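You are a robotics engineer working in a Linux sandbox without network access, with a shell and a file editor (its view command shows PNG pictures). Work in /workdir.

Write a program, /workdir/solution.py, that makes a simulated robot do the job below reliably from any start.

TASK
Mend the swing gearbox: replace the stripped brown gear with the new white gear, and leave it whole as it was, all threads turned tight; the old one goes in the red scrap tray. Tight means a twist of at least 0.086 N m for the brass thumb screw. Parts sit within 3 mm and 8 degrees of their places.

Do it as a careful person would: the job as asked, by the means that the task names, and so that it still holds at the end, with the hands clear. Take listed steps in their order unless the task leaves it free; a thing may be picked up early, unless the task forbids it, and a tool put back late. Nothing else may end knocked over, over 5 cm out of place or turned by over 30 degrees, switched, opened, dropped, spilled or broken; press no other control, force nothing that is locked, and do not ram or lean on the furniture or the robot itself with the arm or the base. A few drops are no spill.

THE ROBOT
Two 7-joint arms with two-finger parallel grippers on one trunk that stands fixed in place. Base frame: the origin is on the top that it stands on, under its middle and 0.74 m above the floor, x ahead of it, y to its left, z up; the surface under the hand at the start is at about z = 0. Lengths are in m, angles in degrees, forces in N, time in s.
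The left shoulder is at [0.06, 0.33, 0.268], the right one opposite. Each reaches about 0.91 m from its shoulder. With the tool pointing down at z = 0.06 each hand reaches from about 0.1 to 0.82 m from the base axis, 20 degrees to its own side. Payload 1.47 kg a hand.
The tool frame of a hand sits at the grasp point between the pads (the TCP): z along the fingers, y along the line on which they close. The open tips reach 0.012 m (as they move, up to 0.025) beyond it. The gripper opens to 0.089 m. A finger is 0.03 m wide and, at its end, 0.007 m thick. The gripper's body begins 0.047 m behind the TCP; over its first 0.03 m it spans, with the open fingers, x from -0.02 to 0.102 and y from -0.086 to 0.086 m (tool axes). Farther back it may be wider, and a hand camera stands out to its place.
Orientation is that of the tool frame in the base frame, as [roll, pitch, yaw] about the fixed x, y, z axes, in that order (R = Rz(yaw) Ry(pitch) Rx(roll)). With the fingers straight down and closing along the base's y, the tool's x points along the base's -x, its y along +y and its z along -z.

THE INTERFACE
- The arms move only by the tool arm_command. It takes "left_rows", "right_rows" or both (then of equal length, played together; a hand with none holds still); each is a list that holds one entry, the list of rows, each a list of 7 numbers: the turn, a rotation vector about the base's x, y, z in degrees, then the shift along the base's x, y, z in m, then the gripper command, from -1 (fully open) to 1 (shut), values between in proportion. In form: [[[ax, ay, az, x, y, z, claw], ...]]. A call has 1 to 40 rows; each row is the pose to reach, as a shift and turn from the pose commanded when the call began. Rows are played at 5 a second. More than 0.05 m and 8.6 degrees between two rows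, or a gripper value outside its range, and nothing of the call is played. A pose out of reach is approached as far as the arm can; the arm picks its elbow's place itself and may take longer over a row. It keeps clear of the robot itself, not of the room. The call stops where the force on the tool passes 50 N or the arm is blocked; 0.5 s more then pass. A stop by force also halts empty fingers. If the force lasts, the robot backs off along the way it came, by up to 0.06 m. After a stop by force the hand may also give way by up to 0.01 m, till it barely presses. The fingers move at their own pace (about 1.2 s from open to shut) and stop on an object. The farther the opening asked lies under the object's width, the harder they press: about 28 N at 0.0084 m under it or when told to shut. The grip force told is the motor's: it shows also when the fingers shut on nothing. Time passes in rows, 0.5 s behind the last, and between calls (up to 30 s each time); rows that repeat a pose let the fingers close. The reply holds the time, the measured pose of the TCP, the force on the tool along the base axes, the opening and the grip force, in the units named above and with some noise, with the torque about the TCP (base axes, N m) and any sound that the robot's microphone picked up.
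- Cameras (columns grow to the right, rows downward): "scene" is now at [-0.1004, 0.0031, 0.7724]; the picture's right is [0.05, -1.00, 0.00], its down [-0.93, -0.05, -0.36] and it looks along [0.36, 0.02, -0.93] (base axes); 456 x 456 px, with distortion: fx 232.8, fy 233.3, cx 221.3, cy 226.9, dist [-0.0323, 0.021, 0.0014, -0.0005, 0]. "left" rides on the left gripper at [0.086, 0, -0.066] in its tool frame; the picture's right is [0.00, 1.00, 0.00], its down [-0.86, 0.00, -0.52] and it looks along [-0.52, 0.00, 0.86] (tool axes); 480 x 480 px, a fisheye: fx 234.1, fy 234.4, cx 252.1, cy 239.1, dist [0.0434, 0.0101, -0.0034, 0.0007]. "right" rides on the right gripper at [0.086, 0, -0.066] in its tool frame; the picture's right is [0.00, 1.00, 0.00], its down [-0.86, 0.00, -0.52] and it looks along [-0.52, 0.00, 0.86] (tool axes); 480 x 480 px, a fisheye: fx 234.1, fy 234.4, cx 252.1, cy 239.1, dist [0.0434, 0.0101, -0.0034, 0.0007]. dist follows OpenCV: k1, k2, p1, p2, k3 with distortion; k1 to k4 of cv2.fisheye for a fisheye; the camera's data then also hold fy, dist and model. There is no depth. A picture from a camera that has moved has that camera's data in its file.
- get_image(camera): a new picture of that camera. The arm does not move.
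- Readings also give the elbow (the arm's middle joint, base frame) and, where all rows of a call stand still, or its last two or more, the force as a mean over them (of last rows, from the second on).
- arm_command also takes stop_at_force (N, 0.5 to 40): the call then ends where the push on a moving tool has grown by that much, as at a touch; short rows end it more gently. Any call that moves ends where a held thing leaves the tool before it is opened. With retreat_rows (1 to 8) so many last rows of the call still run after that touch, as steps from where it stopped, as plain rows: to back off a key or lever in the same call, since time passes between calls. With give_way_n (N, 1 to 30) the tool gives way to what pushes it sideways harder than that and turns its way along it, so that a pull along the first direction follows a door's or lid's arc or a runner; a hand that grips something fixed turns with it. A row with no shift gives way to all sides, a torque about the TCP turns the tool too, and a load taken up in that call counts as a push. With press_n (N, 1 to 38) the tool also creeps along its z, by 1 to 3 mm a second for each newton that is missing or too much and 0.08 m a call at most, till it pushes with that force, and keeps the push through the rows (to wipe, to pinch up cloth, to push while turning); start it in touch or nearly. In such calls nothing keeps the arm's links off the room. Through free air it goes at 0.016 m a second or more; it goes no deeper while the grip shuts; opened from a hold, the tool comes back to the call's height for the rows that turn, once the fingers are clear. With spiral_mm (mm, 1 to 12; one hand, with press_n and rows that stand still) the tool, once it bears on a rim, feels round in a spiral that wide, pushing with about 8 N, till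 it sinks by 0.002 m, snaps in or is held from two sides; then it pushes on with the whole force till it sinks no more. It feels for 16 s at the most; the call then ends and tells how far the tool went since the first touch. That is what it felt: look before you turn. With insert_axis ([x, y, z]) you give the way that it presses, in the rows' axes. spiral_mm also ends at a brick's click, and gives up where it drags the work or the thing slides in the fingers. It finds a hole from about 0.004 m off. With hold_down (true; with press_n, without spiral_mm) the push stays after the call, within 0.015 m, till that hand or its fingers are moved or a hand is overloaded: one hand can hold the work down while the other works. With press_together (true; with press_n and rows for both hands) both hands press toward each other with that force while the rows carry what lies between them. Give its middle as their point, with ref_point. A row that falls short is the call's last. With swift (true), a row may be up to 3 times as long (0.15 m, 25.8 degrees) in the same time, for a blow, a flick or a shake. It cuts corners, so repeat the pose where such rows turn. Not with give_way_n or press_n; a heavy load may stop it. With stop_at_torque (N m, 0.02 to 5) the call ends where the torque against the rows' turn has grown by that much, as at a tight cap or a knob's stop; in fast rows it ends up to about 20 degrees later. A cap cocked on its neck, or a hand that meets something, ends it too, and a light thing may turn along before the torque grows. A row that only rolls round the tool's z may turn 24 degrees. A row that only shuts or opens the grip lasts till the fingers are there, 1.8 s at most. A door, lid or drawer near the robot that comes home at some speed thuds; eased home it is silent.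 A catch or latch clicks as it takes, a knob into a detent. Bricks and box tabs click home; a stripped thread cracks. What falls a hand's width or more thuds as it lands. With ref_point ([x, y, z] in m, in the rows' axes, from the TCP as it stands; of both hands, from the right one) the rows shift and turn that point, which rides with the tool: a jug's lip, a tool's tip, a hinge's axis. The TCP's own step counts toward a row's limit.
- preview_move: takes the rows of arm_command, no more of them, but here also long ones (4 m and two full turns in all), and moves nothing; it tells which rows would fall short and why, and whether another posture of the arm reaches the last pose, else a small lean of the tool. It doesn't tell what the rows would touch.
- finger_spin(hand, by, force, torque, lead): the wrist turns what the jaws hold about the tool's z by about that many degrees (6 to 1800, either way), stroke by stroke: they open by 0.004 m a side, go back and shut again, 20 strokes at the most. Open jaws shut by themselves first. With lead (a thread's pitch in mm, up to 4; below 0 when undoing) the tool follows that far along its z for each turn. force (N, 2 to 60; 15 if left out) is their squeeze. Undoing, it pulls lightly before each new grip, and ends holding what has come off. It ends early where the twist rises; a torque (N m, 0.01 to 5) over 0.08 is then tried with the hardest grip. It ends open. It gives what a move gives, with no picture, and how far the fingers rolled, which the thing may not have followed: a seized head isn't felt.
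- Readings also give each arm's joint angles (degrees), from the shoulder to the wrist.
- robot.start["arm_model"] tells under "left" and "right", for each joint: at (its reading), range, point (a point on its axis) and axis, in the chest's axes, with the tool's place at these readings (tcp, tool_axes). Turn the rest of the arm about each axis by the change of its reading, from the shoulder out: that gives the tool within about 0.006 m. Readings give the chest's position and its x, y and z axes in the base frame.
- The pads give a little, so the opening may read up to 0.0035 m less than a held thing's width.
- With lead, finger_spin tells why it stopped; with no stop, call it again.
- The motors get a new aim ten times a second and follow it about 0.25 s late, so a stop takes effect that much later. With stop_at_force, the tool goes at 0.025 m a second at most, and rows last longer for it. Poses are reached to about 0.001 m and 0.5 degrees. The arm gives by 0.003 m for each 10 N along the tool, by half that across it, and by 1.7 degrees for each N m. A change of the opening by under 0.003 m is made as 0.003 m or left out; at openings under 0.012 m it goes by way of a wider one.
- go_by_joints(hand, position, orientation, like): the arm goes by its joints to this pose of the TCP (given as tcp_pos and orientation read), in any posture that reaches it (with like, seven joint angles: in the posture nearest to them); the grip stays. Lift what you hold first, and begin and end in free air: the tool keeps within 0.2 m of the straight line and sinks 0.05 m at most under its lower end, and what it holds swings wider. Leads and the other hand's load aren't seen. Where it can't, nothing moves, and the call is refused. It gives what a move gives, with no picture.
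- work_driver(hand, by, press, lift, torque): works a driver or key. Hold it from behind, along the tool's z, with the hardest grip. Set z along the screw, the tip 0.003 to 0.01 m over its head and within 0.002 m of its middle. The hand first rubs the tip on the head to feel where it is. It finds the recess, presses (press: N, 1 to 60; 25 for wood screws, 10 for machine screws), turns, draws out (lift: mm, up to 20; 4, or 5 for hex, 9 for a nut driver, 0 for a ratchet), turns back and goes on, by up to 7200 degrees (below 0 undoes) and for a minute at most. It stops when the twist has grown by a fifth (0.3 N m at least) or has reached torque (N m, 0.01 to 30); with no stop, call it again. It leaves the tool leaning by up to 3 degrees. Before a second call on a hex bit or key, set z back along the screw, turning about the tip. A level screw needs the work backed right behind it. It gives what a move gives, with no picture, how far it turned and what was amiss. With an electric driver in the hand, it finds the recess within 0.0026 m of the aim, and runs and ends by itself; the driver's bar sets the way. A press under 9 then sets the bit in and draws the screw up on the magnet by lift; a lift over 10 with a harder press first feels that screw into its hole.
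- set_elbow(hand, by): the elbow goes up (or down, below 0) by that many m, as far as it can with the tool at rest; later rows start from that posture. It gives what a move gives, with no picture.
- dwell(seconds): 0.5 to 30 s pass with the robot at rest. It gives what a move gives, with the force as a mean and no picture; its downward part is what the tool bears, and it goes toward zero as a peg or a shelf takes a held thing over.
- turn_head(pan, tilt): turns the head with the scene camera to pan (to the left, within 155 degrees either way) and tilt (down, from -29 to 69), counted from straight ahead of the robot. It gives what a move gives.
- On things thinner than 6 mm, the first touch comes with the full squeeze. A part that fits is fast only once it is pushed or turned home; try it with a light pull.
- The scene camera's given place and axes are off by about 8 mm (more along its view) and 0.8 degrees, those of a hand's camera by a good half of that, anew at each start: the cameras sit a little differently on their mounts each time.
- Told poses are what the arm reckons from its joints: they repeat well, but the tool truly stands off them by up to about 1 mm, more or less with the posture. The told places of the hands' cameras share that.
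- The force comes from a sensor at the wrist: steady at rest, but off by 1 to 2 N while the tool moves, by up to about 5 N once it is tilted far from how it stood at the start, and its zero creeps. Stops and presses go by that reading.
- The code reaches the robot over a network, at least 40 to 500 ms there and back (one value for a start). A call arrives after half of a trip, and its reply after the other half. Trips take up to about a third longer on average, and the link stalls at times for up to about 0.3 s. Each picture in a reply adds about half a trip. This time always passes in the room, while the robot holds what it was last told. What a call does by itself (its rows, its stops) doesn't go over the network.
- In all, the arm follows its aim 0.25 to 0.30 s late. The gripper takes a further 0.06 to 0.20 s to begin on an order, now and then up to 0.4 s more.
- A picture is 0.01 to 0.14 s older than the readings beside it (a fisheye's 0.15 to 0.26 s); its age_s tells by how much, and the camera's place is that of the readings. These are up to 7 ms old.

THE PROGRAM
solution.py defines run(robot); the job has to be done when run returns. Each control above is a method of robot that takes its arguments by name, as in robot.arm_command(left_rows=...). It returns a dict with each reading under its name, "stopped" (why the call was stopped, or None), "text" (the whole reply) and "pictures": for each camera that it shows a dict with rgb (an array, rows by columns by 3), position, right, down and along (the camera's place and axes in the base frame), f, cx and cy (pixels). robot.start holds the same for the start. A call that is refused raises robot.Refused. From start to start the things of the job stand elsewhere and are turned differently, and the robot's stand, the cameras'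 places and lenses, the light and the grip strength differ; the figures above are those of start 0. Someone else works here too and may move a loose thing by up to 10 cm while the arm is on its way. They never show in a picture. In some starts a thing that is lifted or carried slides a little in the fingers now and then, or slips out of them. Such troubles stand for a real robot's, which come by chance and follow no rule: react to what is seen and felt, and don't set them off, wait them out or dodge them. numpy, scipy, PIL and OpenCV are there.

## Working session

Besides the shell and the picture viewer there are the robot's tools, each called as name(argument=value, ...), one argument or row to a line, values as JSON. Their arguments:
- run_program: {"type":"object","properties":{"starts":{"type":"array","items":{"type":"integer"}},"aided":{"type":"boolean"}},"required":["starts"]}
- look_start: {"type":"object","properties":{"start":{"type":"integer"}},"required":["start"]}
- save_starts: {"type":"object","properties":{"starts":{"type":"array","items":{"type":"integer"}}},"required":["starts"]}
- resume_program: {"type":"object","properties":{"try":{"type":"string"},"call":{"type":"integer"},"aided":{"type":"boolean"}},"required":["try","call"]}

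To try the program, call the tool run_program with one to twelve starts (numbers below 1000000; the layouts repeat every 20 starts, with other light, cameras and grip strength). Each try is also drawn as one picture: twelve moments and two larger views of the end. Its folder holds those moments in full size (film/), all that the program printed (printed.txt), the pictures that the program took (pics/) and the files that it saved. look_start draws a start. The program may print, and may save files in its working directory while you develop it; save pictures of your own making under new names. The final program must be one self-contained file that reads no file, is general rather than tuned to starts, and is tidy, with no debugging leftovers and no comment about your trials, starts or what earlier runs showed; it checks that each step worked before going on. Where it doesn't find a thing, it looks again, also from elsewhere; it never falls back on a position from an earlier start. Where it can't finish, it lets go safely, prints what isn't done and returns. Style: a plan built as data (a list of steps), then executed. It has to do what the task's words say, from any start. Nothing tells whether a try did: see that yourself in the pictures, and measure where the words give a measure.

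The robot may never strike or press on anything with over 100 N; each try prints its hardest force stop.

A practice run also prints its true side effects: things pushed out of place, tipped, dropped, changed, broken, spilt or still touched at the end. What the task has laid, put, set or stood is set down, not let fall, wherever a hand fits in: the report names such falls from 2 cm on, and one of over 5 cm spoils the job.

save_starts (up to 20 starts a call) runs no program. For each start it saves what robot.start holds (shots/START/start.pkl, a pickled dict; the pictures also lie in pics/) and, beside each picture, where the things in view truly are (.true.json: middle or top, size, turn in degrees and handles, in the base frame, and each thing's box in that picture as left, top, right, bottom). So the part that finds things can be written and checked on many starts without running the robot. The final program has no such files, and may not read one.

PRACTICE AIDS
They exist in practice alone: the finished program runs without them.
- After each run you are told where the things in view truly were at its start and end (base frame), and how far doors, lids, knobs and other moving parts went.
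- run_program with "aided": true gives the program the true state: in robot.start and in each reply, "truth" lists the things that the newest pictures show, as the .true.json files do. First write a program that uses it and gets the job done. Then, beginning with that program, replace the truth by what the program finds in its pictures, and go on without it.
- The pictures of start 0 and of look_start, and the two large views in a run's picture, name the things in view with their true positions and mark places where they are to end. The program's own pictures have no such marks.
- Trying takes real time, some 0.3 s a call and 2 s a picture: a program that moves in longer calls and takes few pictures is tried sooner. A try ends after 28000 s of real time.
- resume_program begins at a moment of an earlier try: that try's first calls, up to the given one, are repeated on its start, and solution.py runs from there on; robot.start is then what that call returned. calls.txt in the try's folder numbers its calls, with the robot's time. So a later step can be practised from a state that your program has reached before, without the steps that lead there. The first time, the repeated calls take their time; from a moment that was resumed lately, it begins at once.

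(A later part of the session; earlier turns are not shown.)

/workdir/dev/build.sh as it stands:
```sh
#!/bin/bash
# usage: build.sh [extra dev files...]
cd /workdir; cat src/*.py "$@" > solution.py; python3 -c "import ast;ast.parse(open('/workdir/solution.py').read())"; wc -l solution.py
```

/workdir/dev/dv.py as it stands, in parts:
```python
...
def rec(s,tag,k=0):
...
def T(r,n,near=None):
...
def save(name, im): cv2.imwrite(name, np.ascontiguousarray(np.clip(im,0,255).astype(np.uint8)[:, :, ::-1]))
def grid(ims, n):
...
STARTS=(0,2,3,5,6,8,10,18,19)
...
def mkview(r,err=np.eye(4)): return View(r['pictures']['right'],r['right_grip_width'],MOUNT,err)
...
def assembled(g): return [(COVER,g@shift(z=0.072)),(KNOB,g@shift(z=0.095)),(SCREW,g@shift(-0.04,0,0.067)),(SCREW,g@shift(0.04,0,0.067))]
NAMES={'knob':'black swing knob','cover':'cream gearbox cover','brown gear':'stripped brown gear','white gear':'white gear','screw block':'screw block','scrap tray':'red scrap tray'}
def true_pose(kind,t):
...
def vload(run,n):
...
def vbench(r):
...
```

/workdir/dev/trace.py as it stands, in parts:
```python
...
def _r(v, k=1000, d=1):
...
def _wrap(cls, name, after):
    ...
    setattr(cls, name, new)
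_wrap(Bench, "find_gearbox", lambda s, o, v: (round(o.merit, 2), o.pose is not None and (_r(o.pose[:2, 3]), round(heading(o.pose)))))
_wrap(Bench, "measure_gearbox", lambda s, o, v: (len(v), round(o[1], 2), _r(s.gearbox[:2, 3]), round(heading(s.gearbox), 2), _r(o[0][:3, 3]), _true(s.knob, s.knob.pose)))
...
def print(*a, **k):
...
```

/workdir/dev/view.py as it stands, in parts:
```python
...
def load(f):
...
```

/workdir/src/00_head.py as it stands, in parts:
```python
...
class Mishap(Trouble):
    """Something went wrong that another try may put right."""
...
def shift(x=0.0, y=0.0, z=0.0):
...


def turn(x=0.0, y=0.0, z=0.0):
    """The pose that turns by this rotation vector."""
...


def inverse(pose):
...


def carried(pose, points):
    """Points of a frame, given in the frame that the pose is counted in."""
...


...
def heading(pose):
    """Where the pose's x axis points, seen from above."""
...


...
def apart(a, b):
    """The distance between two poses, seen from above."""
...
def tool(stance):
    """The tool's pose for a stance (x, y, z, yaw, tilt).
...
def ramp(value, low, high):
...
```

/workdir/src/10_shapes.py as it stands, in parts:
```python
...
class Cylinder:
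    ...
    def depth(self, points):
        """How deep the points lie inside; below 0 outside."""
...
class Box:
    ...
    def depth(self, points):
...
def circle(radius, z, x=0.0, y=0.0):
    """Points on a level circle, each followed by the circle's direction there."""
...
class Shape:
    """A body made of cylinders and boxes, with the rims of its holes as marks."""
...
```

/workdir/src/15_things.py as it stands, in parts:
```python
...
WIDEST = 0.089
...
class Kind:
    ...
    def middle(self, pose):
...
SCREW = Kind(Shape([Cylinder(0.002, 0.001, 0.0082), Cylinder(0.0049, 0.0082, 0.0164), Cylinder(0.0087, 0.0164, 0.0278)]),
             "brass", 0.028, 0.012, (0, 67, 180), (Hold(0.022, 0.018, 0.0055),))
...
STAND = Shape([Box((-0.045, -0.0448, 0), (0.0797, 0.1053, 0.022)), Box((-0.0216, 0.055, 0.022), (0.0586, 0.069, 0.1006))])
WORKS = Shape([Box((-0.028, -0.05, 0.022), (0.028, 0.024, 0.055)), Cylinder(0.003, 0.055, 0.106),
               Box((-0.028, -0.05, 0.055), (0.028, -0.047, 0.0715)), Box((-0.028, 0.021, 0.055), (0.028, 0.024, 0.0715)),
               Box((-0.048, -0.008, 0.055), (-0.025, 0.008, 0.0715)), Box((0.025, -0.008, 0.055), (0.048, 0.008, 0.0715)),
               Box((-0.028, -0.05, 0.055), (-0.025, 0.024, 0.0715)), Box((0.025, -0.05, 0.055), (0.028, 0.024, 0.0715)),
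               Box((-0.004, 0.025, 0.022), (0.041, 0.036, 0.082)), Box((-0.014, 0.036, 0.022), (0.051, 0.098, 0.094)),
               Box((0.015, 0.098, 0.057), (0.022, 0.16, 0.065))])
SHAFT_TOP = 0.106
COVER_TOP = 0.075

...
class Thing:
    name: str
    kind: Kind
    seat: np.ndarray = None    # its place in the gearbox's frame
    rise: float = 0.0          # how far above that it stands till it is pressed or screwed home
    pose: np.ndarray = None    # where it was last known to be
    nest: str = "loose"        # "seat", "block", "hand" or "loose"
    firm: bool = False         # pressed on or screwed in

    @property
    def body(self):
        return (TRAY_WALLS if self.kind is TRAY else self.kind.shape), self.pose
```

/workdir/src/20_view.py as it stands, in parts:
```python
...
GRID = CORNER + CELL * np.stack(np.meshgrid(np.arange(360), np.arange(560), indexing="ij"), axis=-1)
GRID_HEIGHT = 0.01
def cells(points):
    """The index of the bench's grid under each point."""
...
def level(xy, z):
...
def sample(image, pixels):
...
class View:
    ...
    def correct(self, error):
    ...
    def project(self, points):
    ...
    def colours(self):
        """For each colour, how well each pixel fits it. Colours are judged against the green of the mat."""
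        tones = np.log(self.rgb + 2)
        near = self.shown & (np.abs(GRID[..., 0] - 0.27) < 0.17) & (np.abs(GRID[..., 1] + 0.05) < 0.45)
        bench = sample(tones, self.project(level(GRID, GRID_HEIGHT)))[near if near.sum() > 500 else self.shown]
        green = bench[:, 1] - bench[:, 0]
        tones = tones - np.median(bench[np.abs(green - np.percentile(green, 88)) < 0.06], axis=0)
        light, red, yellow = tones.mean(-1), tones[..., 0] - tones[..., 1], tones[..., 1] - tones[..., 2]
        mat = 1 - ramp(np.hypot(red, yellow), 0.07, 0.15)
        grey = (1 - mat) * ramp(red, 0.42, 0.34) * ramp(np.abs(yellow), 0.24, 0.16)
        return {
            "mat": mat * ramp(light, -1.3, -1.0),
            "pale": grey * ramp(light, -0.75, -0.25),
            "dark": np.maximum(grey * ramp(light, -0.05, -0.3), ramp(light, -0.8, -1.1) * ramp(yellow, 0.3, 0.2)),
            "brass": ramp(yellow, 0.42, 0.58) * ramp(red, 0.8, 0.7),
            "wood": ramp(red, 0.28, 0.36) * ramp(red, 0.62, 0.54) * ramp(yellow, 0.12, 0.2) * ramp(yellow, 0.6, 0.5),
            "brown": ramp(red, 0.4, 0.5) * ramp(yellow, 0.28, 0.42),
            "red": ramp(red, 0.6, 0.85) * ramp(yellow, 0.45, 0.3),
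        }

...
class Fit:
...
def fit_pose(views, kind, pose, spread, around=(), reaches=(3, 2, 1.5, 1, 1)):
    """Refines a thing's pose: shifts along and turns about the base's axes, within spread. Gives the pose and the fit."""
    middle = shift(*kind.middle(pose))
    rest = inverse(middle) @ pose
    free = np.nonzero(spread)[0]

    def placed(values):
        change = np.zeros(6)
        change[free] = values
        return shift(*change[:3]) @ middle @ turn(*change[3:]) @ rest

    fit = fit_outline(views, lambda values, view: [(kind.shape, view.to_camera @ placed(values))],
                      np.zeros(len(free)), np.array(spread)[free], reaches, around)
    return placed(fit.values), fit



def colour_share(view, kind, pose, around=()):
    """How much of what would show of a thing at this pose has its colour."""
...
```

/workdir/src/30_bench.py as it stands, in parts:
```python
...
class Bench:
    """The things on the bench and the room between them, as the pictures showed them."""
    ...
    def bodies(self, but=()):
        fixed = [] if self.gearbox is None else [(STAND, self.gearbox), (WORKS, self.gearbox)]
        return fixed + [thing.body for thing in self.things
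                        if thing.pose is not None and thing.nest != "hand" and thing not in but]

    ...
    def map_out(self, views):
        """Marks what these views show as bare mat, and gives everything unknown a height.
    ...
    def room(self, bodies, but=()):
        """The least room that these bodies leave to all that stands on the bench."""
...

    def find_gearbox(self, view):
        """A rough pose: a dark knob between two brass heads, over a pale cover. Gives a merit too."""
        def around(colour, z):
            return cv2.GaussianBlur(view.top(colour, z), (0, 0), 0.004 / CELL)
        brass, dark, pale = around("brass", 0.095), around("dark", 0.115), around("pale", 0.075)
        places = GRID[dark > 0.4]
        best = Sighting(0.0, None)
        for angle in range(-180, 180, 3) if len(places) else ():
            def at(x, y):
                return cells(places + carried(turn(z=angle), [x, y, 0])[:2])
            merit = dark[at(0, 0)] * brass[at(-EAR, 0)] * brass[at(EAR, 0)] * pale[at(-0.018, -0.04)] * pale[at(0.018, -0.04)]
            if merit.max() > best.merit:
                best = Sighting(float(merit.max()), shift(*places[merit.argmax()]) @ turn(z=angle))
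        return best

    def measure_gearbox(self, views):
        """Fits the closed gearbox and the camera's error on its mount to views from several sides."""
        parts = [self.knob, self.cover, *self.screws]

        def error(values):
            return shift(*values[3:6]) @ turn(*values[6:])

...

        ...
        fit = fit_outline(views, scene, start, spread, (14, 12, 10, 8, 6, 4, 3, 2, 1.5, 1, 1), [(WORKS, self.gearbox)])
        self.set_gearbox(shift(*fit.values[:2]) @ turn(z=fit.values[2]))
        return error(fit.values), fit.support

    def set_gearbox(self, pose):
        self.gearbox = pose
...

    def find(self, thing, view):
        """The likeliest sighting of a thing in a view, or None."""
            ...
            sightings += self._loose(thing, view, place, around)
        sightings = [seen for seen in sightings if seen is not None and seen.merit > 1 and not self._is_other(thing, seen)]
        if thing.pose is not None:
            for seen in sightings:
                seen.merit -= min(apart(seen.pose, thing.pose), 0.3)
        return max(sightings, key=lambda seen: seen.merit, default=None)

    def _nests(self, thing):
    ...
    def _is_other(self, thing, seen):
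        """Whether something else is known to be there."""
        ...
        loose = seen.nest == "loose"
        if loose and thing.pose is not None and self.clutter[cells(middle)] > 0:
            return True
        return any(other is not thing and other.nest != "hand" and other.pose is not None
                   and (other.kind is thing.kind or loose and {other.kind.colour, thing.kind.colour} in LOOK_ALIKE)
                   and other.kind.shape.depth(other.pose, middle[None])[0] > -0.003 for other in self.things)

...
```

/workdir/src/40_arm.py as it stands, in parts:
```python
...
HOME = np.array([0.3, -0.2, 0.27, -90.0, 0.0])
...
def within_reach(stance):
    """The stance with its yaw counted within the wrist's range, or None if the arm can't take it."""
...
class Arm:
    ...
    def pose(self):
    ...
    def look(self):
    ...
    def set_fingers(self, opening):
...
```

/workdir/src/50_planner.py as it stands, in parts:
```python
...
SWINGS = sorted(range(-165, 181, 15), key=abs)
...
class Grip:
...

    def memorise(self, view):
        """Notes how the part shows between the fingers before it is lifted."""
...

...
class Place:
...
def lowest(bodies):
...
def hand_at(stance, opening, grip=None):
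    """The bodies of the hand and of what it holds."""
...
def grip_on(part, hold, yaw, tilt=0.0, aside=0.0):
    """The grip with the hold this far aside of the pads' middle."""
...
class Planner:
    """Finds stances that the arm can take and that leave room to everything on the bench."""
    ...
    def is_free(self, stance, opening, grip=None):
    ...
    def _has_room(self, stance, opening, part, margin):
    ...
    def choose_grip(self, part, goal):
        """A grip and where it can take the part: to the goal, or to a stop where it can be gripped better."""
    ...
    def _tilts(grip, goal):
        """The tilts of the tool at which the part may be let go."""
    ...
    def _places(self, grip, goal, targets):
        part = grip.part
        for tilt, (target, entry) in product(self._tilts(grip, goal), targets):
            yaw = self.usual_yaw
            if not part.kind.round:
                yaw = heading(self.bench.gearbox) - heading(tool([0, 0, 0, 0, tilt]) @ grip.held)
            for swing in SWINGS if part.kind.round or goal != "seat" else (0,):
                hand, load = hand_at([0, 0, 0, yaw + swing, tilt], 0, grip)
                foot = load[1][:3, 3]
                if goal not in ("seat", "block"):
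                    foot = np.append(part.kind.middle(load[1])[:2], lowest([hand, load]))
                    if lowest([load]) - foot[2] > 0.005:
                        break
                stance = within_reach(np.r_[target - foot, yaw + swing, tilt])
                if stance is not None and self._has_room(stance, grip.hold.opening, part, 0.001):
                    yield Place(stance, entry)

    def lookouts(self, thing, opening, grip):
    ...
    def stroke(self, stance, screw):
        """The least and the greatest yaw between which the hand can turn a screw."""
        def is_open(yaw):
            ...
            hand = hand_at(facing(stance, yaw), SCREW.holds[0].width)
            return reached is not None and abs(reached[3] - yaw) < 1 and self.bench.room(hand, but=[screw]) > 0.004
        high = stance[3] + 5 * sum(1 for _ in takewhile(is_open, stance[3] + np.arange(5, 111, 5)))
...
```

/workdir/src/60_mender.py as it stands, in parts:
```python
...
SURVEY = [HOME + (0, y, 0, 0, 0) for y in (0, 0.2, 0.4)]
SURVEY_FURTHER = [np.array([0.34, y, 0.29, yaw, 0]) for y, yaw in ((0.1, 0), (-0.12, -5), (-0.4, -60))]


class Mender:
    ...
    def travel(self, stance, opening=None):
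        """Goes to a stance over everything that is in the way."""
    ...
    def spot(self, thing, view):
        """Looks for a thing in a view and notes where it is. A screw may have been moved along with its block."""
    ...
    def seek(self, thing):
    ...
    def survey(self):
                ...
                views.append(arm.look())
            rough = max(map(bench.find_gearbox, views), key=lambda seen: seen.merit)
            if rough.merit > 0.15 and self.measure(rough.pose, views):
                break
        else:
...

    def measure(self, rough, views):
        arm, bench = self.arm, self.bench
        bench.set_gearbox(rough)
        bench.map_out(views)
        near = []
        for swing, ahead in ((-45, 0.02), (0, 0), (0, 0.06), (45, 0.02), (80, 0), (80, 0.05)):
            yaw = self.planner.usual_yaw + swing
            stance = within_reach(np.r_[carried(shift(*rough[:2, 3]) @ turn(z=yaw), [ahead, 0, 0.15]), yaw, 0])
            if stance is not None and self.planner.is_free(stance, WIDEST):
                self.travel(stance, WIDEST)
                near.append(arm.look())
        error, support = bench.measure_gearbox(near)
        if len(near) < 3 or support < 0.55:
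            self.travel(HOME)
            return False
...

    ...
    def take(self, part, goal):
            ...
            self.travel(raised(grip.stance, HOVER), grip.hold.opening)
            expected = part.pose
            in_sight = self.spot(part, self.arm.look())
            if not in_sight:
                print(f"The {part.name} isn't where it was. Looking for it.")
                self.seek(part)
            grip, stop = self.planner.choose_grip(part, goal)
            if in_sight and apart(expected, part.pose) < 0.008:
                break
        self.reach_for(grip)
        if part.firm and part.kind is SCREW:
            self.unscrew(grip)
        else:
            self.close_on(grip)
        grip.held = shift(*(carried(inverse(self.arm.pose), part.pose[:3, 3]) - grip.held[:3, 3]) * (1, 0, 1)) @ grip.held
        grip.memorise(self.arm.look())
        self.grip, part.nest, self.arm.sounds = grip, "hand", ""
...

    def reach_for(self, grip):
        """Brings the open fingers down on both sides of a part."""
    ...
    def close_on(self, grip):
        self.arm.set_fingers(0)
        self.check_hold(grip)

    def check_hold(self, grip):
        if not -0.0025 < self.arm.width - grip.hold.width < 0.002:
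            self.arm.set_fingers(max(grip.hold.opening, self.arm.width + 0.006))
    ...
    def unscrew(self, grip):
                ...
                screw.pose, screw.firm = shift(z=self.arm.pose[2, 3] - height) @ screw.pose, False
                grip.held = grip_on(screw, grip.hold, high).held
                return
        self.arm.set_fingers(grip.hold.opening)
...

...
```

View /workdir/v/u2.png

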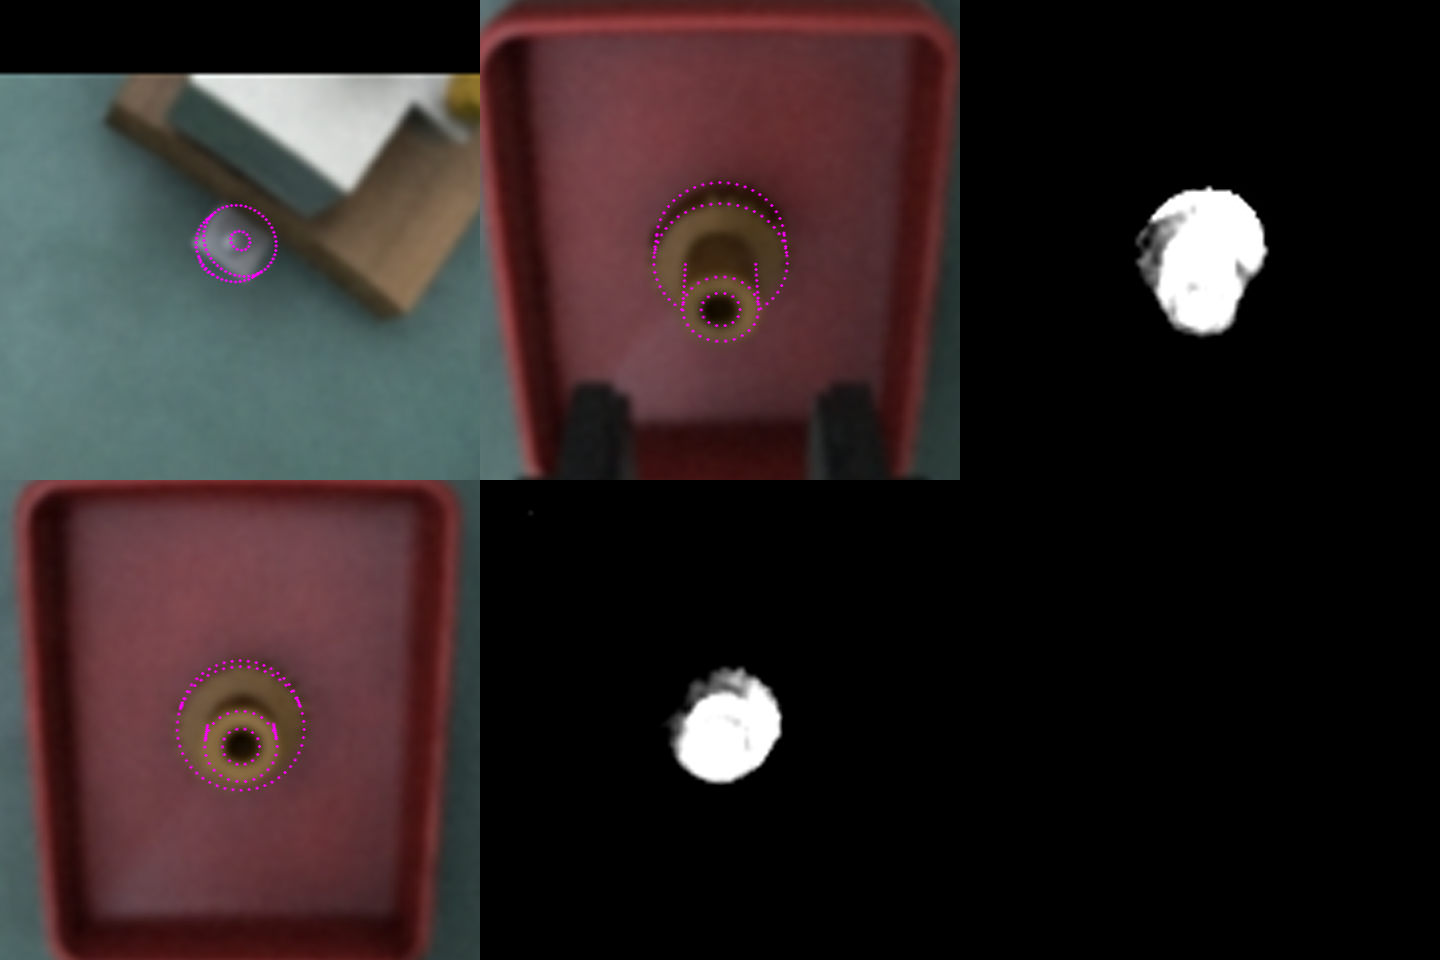

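```bash
cd /workdir/dev; cat > u3.py <<'EOF'
from dv import *
ims=[vload('012_start0',n)[1].rgb for n in (25,27,29,32,34,36)]
save('/workdir/v/u3.png',grid(ims,3))
import pickle
cal=pickle.load(open('cal2.pkl','rb')); print(type(cal), list(cal)[:3] if isinstance(cal,dict) else None, cal[0])
for s in STARTS:
    r=rec(s,'brown_set')
    if r is None: continue
    v=mkview(r); t=T(r,'stripped brown gear'); tr=T(r,'red scrap tray')
    tones=np.log(v.rgb+2)
    near = v.shown & (np.abs(GRID[..., 0] - 0.27) < 0.17) & (np.abs(GRID[..., 1] + 0.05) < 0.45)
    bench = sample(tones, v.project(level(GRID, GRID_HEIGHT)))[near]
    green = bench[:, 1] - bench[:, 0]
    tones = tones - np.median(bench[np.abs(green - np.percentile(green, 88)) < 0.06], axis=0)
    c=np.array(t['centre']); P=circle(0.009,c[2]-0.004,c[0],c[1])[:,:3]
    a=sample(tones,v.project(P)[None])[0]
    P=circle(0.026,0.004,*tr['centre'][:2])[:,:3]; b=sample(tones,v.project(P)[None])[0]
    f=lambda a:[np.round(np.percentile(x,[10,50,90]),2).tolist() for x in (a[:,0]-a[:,1],a[:,1]-a[:,2])]
    print(s,'gear',f(a),'tray',f(b))
EOF
python3 u3.py
```

```text
<class 'dict'> [0, 2, 3] (array([[ 9.99956622e-01, -1.95742832e-03,  9.10612977e-03,
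        -1.55124692e-05],
       [ 1.97054788e-03,  9.99997033e-01, -1.43199124e-03,
         3.21725789e-03],
       [-9.10329973e-03,  1.44987318e-03,  9.99957513e-01,
        -4.69206253e-03],
       [ 0.00000000e+00,  0.00000000e+00,  0.00000000e+00,
         1.00000000e+00]]), array([[ 1.00000000e+00,  1.62707532e-05,  0.00000000e+00,
         3.22733244e-01],
       [-1.62707532e-05,  1.00000000e+00,  0.00000000e+00,
        -1.19330967e-01],
       [ 0.00000000e+00,  0.00000000e+00,  1.00000000e+00,
         0.00000000e+00],
       [ 0.00000000e+00,  0.00000000e+00,  0.00000000e+00,
         1.00000000e+00]]))
0 gear [[0.53, 0.59, 0.75], [0.24, 0.47, 0.78]] tray [[0.78, 0.89, 1.04], [-0.1, -0.09, -0.06]]
2 gear [[0.57, 0.64, 0.73], [0.52, 0.66, 1.01]] tray [[1.07, 1.24, 1.32], [-0.07, -0.02, 0.05]]
3 gear [[0.58, 0.69, 0.82], [0.48, 0.66, 0.94]] tray [[1.22, 1.29, 1.41], [-0.02, 0.02, 0.07]]
5 gear [[0.49, 0.54, 0.61], [0.25, 0.4, 0.57]] tray [[0.73, 0.82, 0.9], [-0.13, -0.11, -0.03]]
10 gear [[0.57, 0.65, 0.8], [0.48, 0.64, 0.9]] tray [[0.77, 1.08, 1.22], [-0.08, -0.04, 0.3]]
18 gear [[0.57, 0.61, 0.72], [0.52, 0.63, 1.0]] tray [[1.01, 1.23, 1.35], [-0.06, -0.02, 0.03]]
19 gear [[0.54, 0.56, 0.62], [0.48, 0.57, 0.7]] tray [[0.88, 1.09, 1.27], [-0.09, -0.06, 0.06]]
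```

View /workdir/v/u3.png

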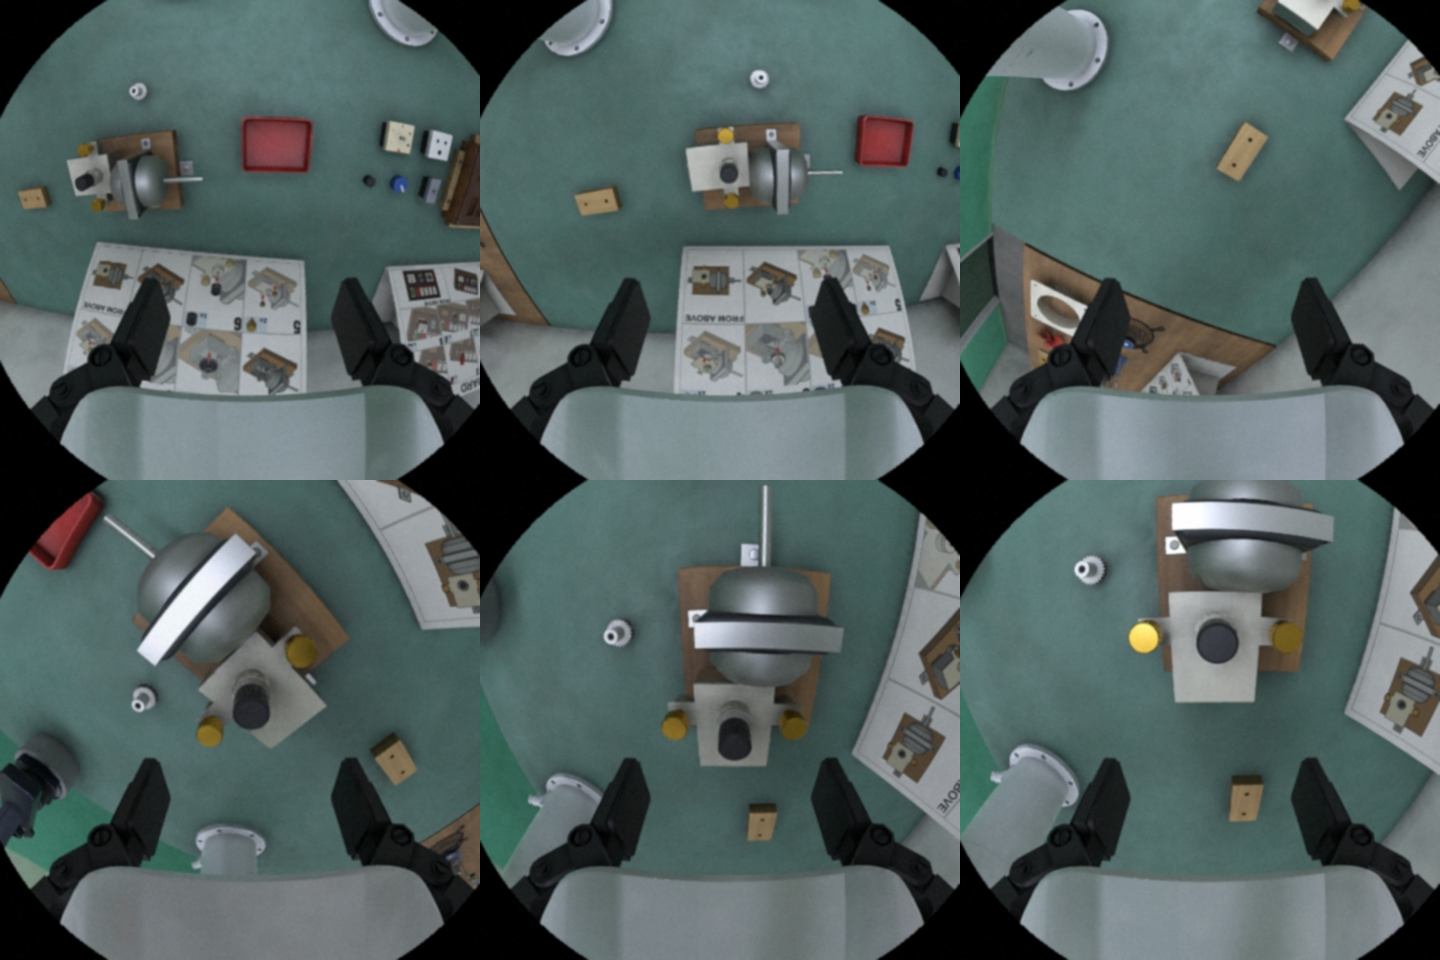

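```bash
cd /workdir; python3 - <<'EOF'
import re
def sub(f,a,b,n=1):
    s=open(f).read(); assert s.count(a)>=1,(f,a); assert n!=1 or s.count(a)==1,(f,a,s.count(a)); open(f,'w').write(s.replace(a,b))
sub('src/15_things.py','''               Box((0.015, 0.098, 0.057), (0.022, 0.16, 0.065))])
''','''               Box((0.015, 0.098, 0.057), (0.022, 0.16, 0.065))])
FIXING_TABS = Shape([Box((0.007, -0.066, 0), (0.028, 0.126, 0.005))])
''')
sub('src/20_view.py','ramp(red, 0.4, 0.5) * ramp(yellow, 0.28, 0.42)','ramp(red, 0.4, 0.5) * ramp(yellow, 0.18, 0.32)')
sub('src/20_view.py','return placed(fit.values), fit\n\n\n\n','return placed(fit.values), fit\n\n\n')
sub('src/30_bench.py','[(STAND, self.gearbox), (WORKS, self.gearbox)]','[(shape, self.gearbox) for shape in (STAND, WORKS, FIXING_TABS)]')
sub('src/30_bench.py','''    def find_gearbox(self, view):
        """A rough pose: a dark knob between two brass heads, over a pale cover. Gives a merit too."""
''','''    def find_gearbox(self, views):
        """Takes the gearbox to be where most of the views show it. False if none does."""
        poses = [seen.pose for seen in map(self._gearbox_in, views) if seen.merit > 0.15]
        if poses:
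            marks = np.array([carried(pose, [0, 0.05, 0]) for pose in poses])
            typical = poses[np.linalg.norm(marks - marks[:, None], axis=-1).sum(0).argmin()]
            self._set_gearbox(shift(*np.median(poses, axis=0)[:2, 3]) @ turn(z=heading(typical)))
        return bool(poses)

    @staticmethod
    def _gearbox_in(view):
        """The best match for a dark knob between two brass heads, over a pale cover."""
''')
sub('src/30_bench.py','self.set_gearbox(','self._set_gearbox(')
sub('src/30_bench.py','def set_gearbox(','def _set_gearbox(')
sub('src/30_bench.py','''        sightings = [seen for seen in sightings if seen is not None and seen.merit > 1 and not self._is_other(thing, seen)]
        if thing.pose is not None:
            for seen in sightings:
                seen.merit -= min(apart(seen.pose, thing.pose), 0.3)
        return max(sightings, key=lambda seen: seen.merit, default=None)
''','''        sightings = [seen for seen in sightings if seen is not None and not self._is_other(thing, seen)]
        for seen in sightings:
            seen.merit -= 0.2 * sum(apart(seen.pose, missed) < 0.015 for missed in thing.missed_at)
            if thing.pose is not None:
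                seen.merit += 0.2 * ramp(apart(seen.pose, thing.pose), 0.15, 0)
        return max((seen for seen in sightings if seen.merit > 1.1), key=lambda seen: seen.merit, default=None)
''')
sub('src/30_bench.py','''        if loose and thing.pose is not None and self.clutter[cells(middle)] > 0:
            return True
''','''        if loose and thing.pose is not None and self.clutter[cells(middle)] > 0:
            return True
        if thing.kind.colour == "pale" and FIXING_TABS.depth(self.gearbox, middle[None] - (0, 0, 0.013))[0] > -0.003:
            return True
''')
sub('src/15_things.py','''    firm: bool = False         # pressed on or screwed in
''','''    firm: bool = False         # pressed on or screwed in
    missed_at: tuple = ()      # where a close look didn't show it
''')
sub('src/60_mender.py','''            rough = max(map(bench.find_gearbox, views), key=lambda seen: seen.merit)
            if rough.merit > 0.15 and self.measure(rough.pose, views):
''','''            if bench.find_gearbox(views) and self.measure(views):
''')
sub('src/60_mender.py','''    def measure(self, rough, views):
        arm, bench = self.arm, self.bench
        bench.set_gearbox(rough)
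        bench.map_out(views)
        near = []
        for swing, ahead in ((-45, 0.02), (0, 0), (0, 0.06), (45, 0.02), (80, 0), (80, 0.05)):
            yaw = self.planner.usual_yaw + swing
            stance = within_reach(np.r_[carried(shift(*rough[:2, 3]) @ turn(z=yaw), [ahead, 0, 0.15]), yaw, 0])
            if stance is not None and self.planner.is_free(stance, WIDEST):
                self.travel(stance, WIDEST)
                near.append(arm.look())
        error, support = bench.measure_gearbox(near)
        if len(near) < 3 or support < 0.55:
''','''    def measure(self, views):
        """Adds close views of the gearbox, and tells whether its model fits them."""
        arm, bench = self.arm, self.bench
        bench.map_out(views)
        near = []
        for yaw, ahead in CLOSE_LOOKS:
            stance = within_reach(np.r_[carried(shift(*bench.gearbox[:2, 3]) @ turn(z=yaw), [ahead, 0, 0.15]), yaw, 0])
            if stance is not None and self.planner.is_free(stance, WIDEST):
                self.travel(stance, WIDEST)
                near.append(arm.look())
        error, support = bench.measure_gearbox(near) if len(near) > 2 and bench.find_gearbox(near) else (None, 0)
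        if support < 0.55:
''')
sub('src/60_mender.py','''((0.1, 0), (-0.12, -5), (-0.4, -60))]
''','''((0.1, 0), (-0.12, -5), (-0.4, -60))]
CLOSE_LOOKS = ((-135, 0.02), (-90, 0), (-90, 0.06), (-45, 0.02), (-10, 0), (-10, 0.05))  # yaw, and how far ahead
''')
sub('src/60_mender.py','''            expected = part.pose
            in_sight = self.spot(part, self.arm.look())
            if not in_sight:
                print(f"The {part.name} isn't where it was. Looking for it.")
                self.seek(part)
            grip, stop = self.planner.choose_grip(part, goal)
            if in_sight and apart(expected, part.pose) < 0.008:
                break
        self.reach_for(grip)
''','''            expected = part.pose
            in_sight = self.spot(part, self.arm.look())
            if not in_sight:
                print(f"The {part.name} isn't where it was. Looking for it.")
                part.missed_at += (expected,)
                self.seek(part)
            grip, stop = self.planner.choose_grip(part, goal)
            if in_sight and apart(expected, part.pose) < 0.008:
                break
        else:
            raise Mishap("it doesn't show from close by")
        part.missed_at = ()
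        self.reach_for(grip)
''')
sub('src/60_mender.py','''        grip.held = shift(*(carried(inverse(self.arm.pose), part.pose[:3, 3]) - grip.held[:3, 3]) * (1, 0, 1)) @ grip.held
        grip.memorise''','''        grip.memorise''')
sub('src/60_mender.py','''        self.arm.set_fingers(0)
        self.check_hold(grip)

''','''        self.arm.set_fingers(0)
        self.check_hold(grip)
        grip.close_at(self.arm.pose)

''')
sub('src/60_mender.py','''        self.check_hold(grip)
        push = 0.001''','''        self.check_hold(grip)
        grip.close_at(arm.pose)
        push = 0.001''')
sub('src/60_mender.py','''                grip.held = grip_on(screw, grip.hold, high).held
''','')
sub('src/50_planner.py','''    def memorise(self, view):''','''    def close_at(self, pose):
        """Takes in the tool's true pose as the fingers close. Only across the pads do they centre the part."""
        off = carried(inverse(pose), self.part.pose[:3, 3]) - self.held[:3, 3]
        self.held = shift(off[0], 0, off[2]) @ self.held

    def memorise(self, view):''')
sub('src/50_planner.py','self.bench.room(hand, but=[screw]) > 0.004','self.bench.room(hand, but=[screw]) > 0.002')
sub('src/50_planner.py','''        for tilt, (target, entry) in product(self._tilts(grip, goal), targets):
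            yaw = self.usual_yaw
            if not part.kind.round:
                yaw = heading(self.bench.gearbox) - heading(tool([0, 0, 0, 0, tilt]) @ grip.held)
            for swing in SWINGS if part.kind.round or goal != "seat" else (0,):
                hand, load = hand_at([0, 0, 0, yaw + swing, tilt], 0, grip)
                foot = load[1][:3, 3]
                if goal not in ("seat", "block"):
                    foot = np.append(part.kind.middle(load[1])[:2], lowest([hand, load]))
                    if lowest([load]) - foot[2] > 0.005:
                        break
                stance = within_reach(np.r_[target - foot, yaw + swing, tilt])
                if stance is not None and self._has_room(stance, grip.hold.opening, part, 0.001):
                    yield Place(stance, entry)
''','''        for tilt, swing in product(self._tilts(grip, goal), SWINGS if part.kind.round or goal != "seat" else (0,)):
            yaw = self.usual_yaw + swing
            if not part.kind.round:
                yaw = heading(self.bench.gearbox) - heading(tool([0, 0, 0, 0, tilt]) @ grip.held) + swing
            hand, load = hand_at([0, 0, 0, yaw, tilt], 0, grip)
            foot = load[1][:3, 3]
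            if goal not in ("seat", "block"):
                foot = np.append(part.kind.middle(load[1])[:2], lowest([hand, load]))
                if lowest([load]) - foot[2] > 0.005:
                    continue
            for target, entry in targets:
                stance = within_reach(np.r_[target - foot, yaw, tilt])
                if stance is not None and self._has_room(stance, grip.hold.opening, part, 0.001 if entry else 0.005):
                    yield Place(stance, entry)
''')
sub('dev/trace.py','''_wrap(Bench, "find_gearbox", lambda s, o, v: (round(o.merit, 2), o.pose is not None and (_r(o.pose[:2, 3]), round(heading(o.pose)))))''','''_wrap(Bench, "find_gearbox", lambda s, o, v: o and (_r(s.gearbox[:2, 3]), round(heading(s.gearbox))))''')
EOF
cd dev; cat > u4.py <<'EOF'
from dv import *
import time
sets={'012a':[vload('012_start0',n)[1] for n in (11,13,15,17,19,21)]}
tr={'012a':np.array([.323,-.12])}
for s in STARTS:
    rs=[rec(s,f'cal{j}') for j in range(6)]
    sets[s]=[mkview(r) for r in rs]; tr[s]=np.array(T(rs[0],'black swing knob')['centre'][:2])
for k,vs in sets.items():
    b=Bench(); b.find_gearbox(vs); g0=b.gearbox
    e,sup=b.measure_gearbox(vs)
    print(k,np.round((g0[:2,3]-tr[k])*1000,1),round(sup,2),np.round((b.gearbox[:2,3]-tr[k])*1000,1),round(heading(b.gearbox),2),np.round(e[:3,3]*1000,1))
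r,v=vload('012_start0',29); r2,_=vload('012_start0',46); v.correct(r2['error']); b=vbench(r2)
b.new_gear.pose=None
print(b.find(b.new_gear,v))
for n in (373,724):
    r,v=vload('012_start0',n); b=vbench(r); b.old_gear.nest='loose'; print(b.find(b.old_gear,v).merit)
r,v=vload('012_start0',68); b=vbench(r)
class A: aim=HOME
p=Planner(b,A)
for sc in b.screws:
    print(p.stroke(grip_on(sc,SCREW.holds[0],-90).stance,sc))
EOF
python3 u4.py
```

```text
012a [-2.  2.] 0.77 [-0.1  0.7] 0.12 [-0.3  2.8 -5.3]
0 [-2.  2.] 0.8 [-0.3  0.7] 0.02 [-0.   3.2 -4.7]
2 [1. 3.] 0.77 [ 0.2 -0.4] -0.08 [-1.1  2.8  4.4]
3 [2. 4.] 0.8 [0.8 0.9] -0.07 [-2.6  2.9 -1.5]
5 [1. 2.] 0.81 [-1.2  0.3] 0.13 [-2.1  0.8 -2.4]
6 [-5. -1.] 0.8 [ 0.1 -0.2] 0.03 [ 3.4  1.  -4.9]
8 [1. 4.] 0.8 [0.6 0.2] 0.04 [-1.1  2.8 10.3]
10 [ 0. -2.] 0.81 [-0.3 -0.1] -0.15 [ 1.3 -3.1 -0.9]
18 [-1.  3.] 0.81 [0.1 0.6] 0.28 [-1.8  3.2 -8.5]
19 [1. 0.] 0.81 [0.1 0. ] -0.2 [-1.2  0.5 -1.9]
None
1.7253528776836984
1.5940339969988426
(np.float64(-135.0), np.float64(15.0))
(np.float64(-145.0), np.float64(5.0))
```

```bash
cd /workdir; dev/build.sh dev/trace.py
```

```text
1689 solution.py
```

run_program(
  starts=[3,13],
  aided=true,
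)

```text
start 3: the program ran to its end; ended at 940 s after 454 calls; force stops 0; side effects: none; picture: runs/013_start3/film.png
truly, at the start (base frame, m): white gear middle [0.431, -0.069, 0.013], turned -171.0 degrees; cream gearbox cover middle [0.323, -0.133, 0.081], turned -90.0 degrees; brass thumb screw middle [0.283, -0.12, 0.081], turned -90.0 degrees; brass thumb screw middle [0.363, -0.12, 0.081], turned -90.0 degrees; black swing knob middle [0.323, -0.12, 0.105], turned -90.0 degrees; red scrap tray top [0.303, 0.135, 0.004], turned -90.0 degrees; screw block middle [0.368, -0.355, 0.009], turned -90.0 degrees; leaflet middle [0.602, -0.111, 0.133], turned -98.0 degrees; red scrap tray middle [0.303, 0.135, 0.012], turned -90.0 degrees; black dimmer knob middle [0.353, 0.295, 0.008], turned -90.0 degrees
truly, at the end (base frame, m): white gear middle [0.323, -0.12, 0.069], turned -93.0 degrees; cream gearbox cover middle [0.323, -0.133, 0.081], turned -89.0 degrees; brass thumb screw middle [0.283, -0.12, 0.081], turned -104.0 degrees; brass thumb screw middle [0.363, -0.12, 0.081], turned -117.0 degrees; black swing knob middle [0.323, -0.12, 0.105], turned -90.0 degrees; stripped brown gear middle [0.304, 0.134, 0.017], turned -90.0 degrees; red scrap tray top [0.303, 0.135, 0.004], turned -90.0 degrees; red scrap tray middle [0.303, 0.135, 0.012], turned -90.0 degrees; black dimmer knob middle [0.353, 0.295, 0.008], turned -90.0 degrees; white socket module middle [0.273, 0.41, 0.015], turned -90.0 degrees; cream fan regulator middle [0.273, 0.325, 0.02], turned -90.0 degrees; fan switchboard middle [0.333, 0.6, 0.023], turned -90.0 degrees; grey dimmer module middle [0.353, 0.42, 0.02], turned -90.0 degrees; blue regulator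 knob middle [0.353, 0.355, 0.008], turned -55.0 degrees; leaflet middle [0.602, -0.111, 0.133], turned -98.0 degrees
31 93 222 348 386 425 476 520 554 587 620 655 766 875 911 927 936

start 13: the program ran to its end; ended at 876 s after 523 calls; force stops 0; side effects: none; picture: runs/013_start13/film.png
truly, at the start (base frame, m): white gear middle [0.117, -0.207, 0.013], turned -165.0 degrees; cream gearbox cover middle [0.323, -0.033, 0.081], turned -90.0 degrees; brass thumb screw middle [0.283, -0.02, 0.081], turned -90.0 degrees; brass thumb screw middle [0.363, -0.02, 0.081], turned -90.0 degrees; black swing knob middle [0.323, -0.02, 0.105], turned -90.0 degrees; red scrap tray top [0.303, 0.235, 0.004], turned -90.0 degrees; red scrap tray middle [0.303, 0.235, 0.012], turned -90.0 degrees; leaflet middle [0.611, 0.023, 0.133], turned -92.0 degrees; black dimmer knob middle [0.353, 0.395, 0.008], turned -90.0 degrees; screw block middle [0.368, -0.255, 0.009], turned -90.0 degrees; cream fan regulator middle [0.273, 0.425, 0.02], turned -90.0 degrees; blue regulator knob middle [0.353, 0.455, 0.008], turned -55.0 degrees
truly, at the end (base frame, m): white gear middle [0.323, -0.02, 0.069], turned 104.0 degrees; cream gearbox cover middle [0.323, -0.033, 0.081], turned -90.0 degrees; brass thumb screw middle [0.283, -0.02, 0.081], turned -114.0 degrees; brass thumb screw middle [0.363, -0.02, 0.081], turned -132.0 degrees; black swing knob middle [0.323, -0.02, 0.105], turned -90.0 degrees; stripped brown gear middle [0.304, 0.234, 0.017], turned -89.0 degrees; red scrap tray top [0.303, 0.235, 0.004], turned -90.0 degrees; red scrap tray middle [0.303, 0.235, 0.012], turned -90.0 degrees; white socket module middle [0.273, 0.51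, 0.015], turned -90.0 degrees; black dimmer knob middle [0.353, 0.395, 0.008], turned -90.0 degrees; cream fan regulator middle [0.273, 0.425, 0.02], turned -90.0 degrees; grey dimmer module middle [0.353, 0.52, 0.02], turned -90.0 degrees; blue regulator knob middle [0.353, 0.455, 0.008], turned -55.0 degrees; leaflet middle [0.611, 0.023, 0.133], turned -92.0 degrees; fan switchboard middle [0.333, 0.7, 0.023], turned -90.0 degrees
26 84 201 318 349 382 470 505 540 568 595 627 725 822 853 865 872
```

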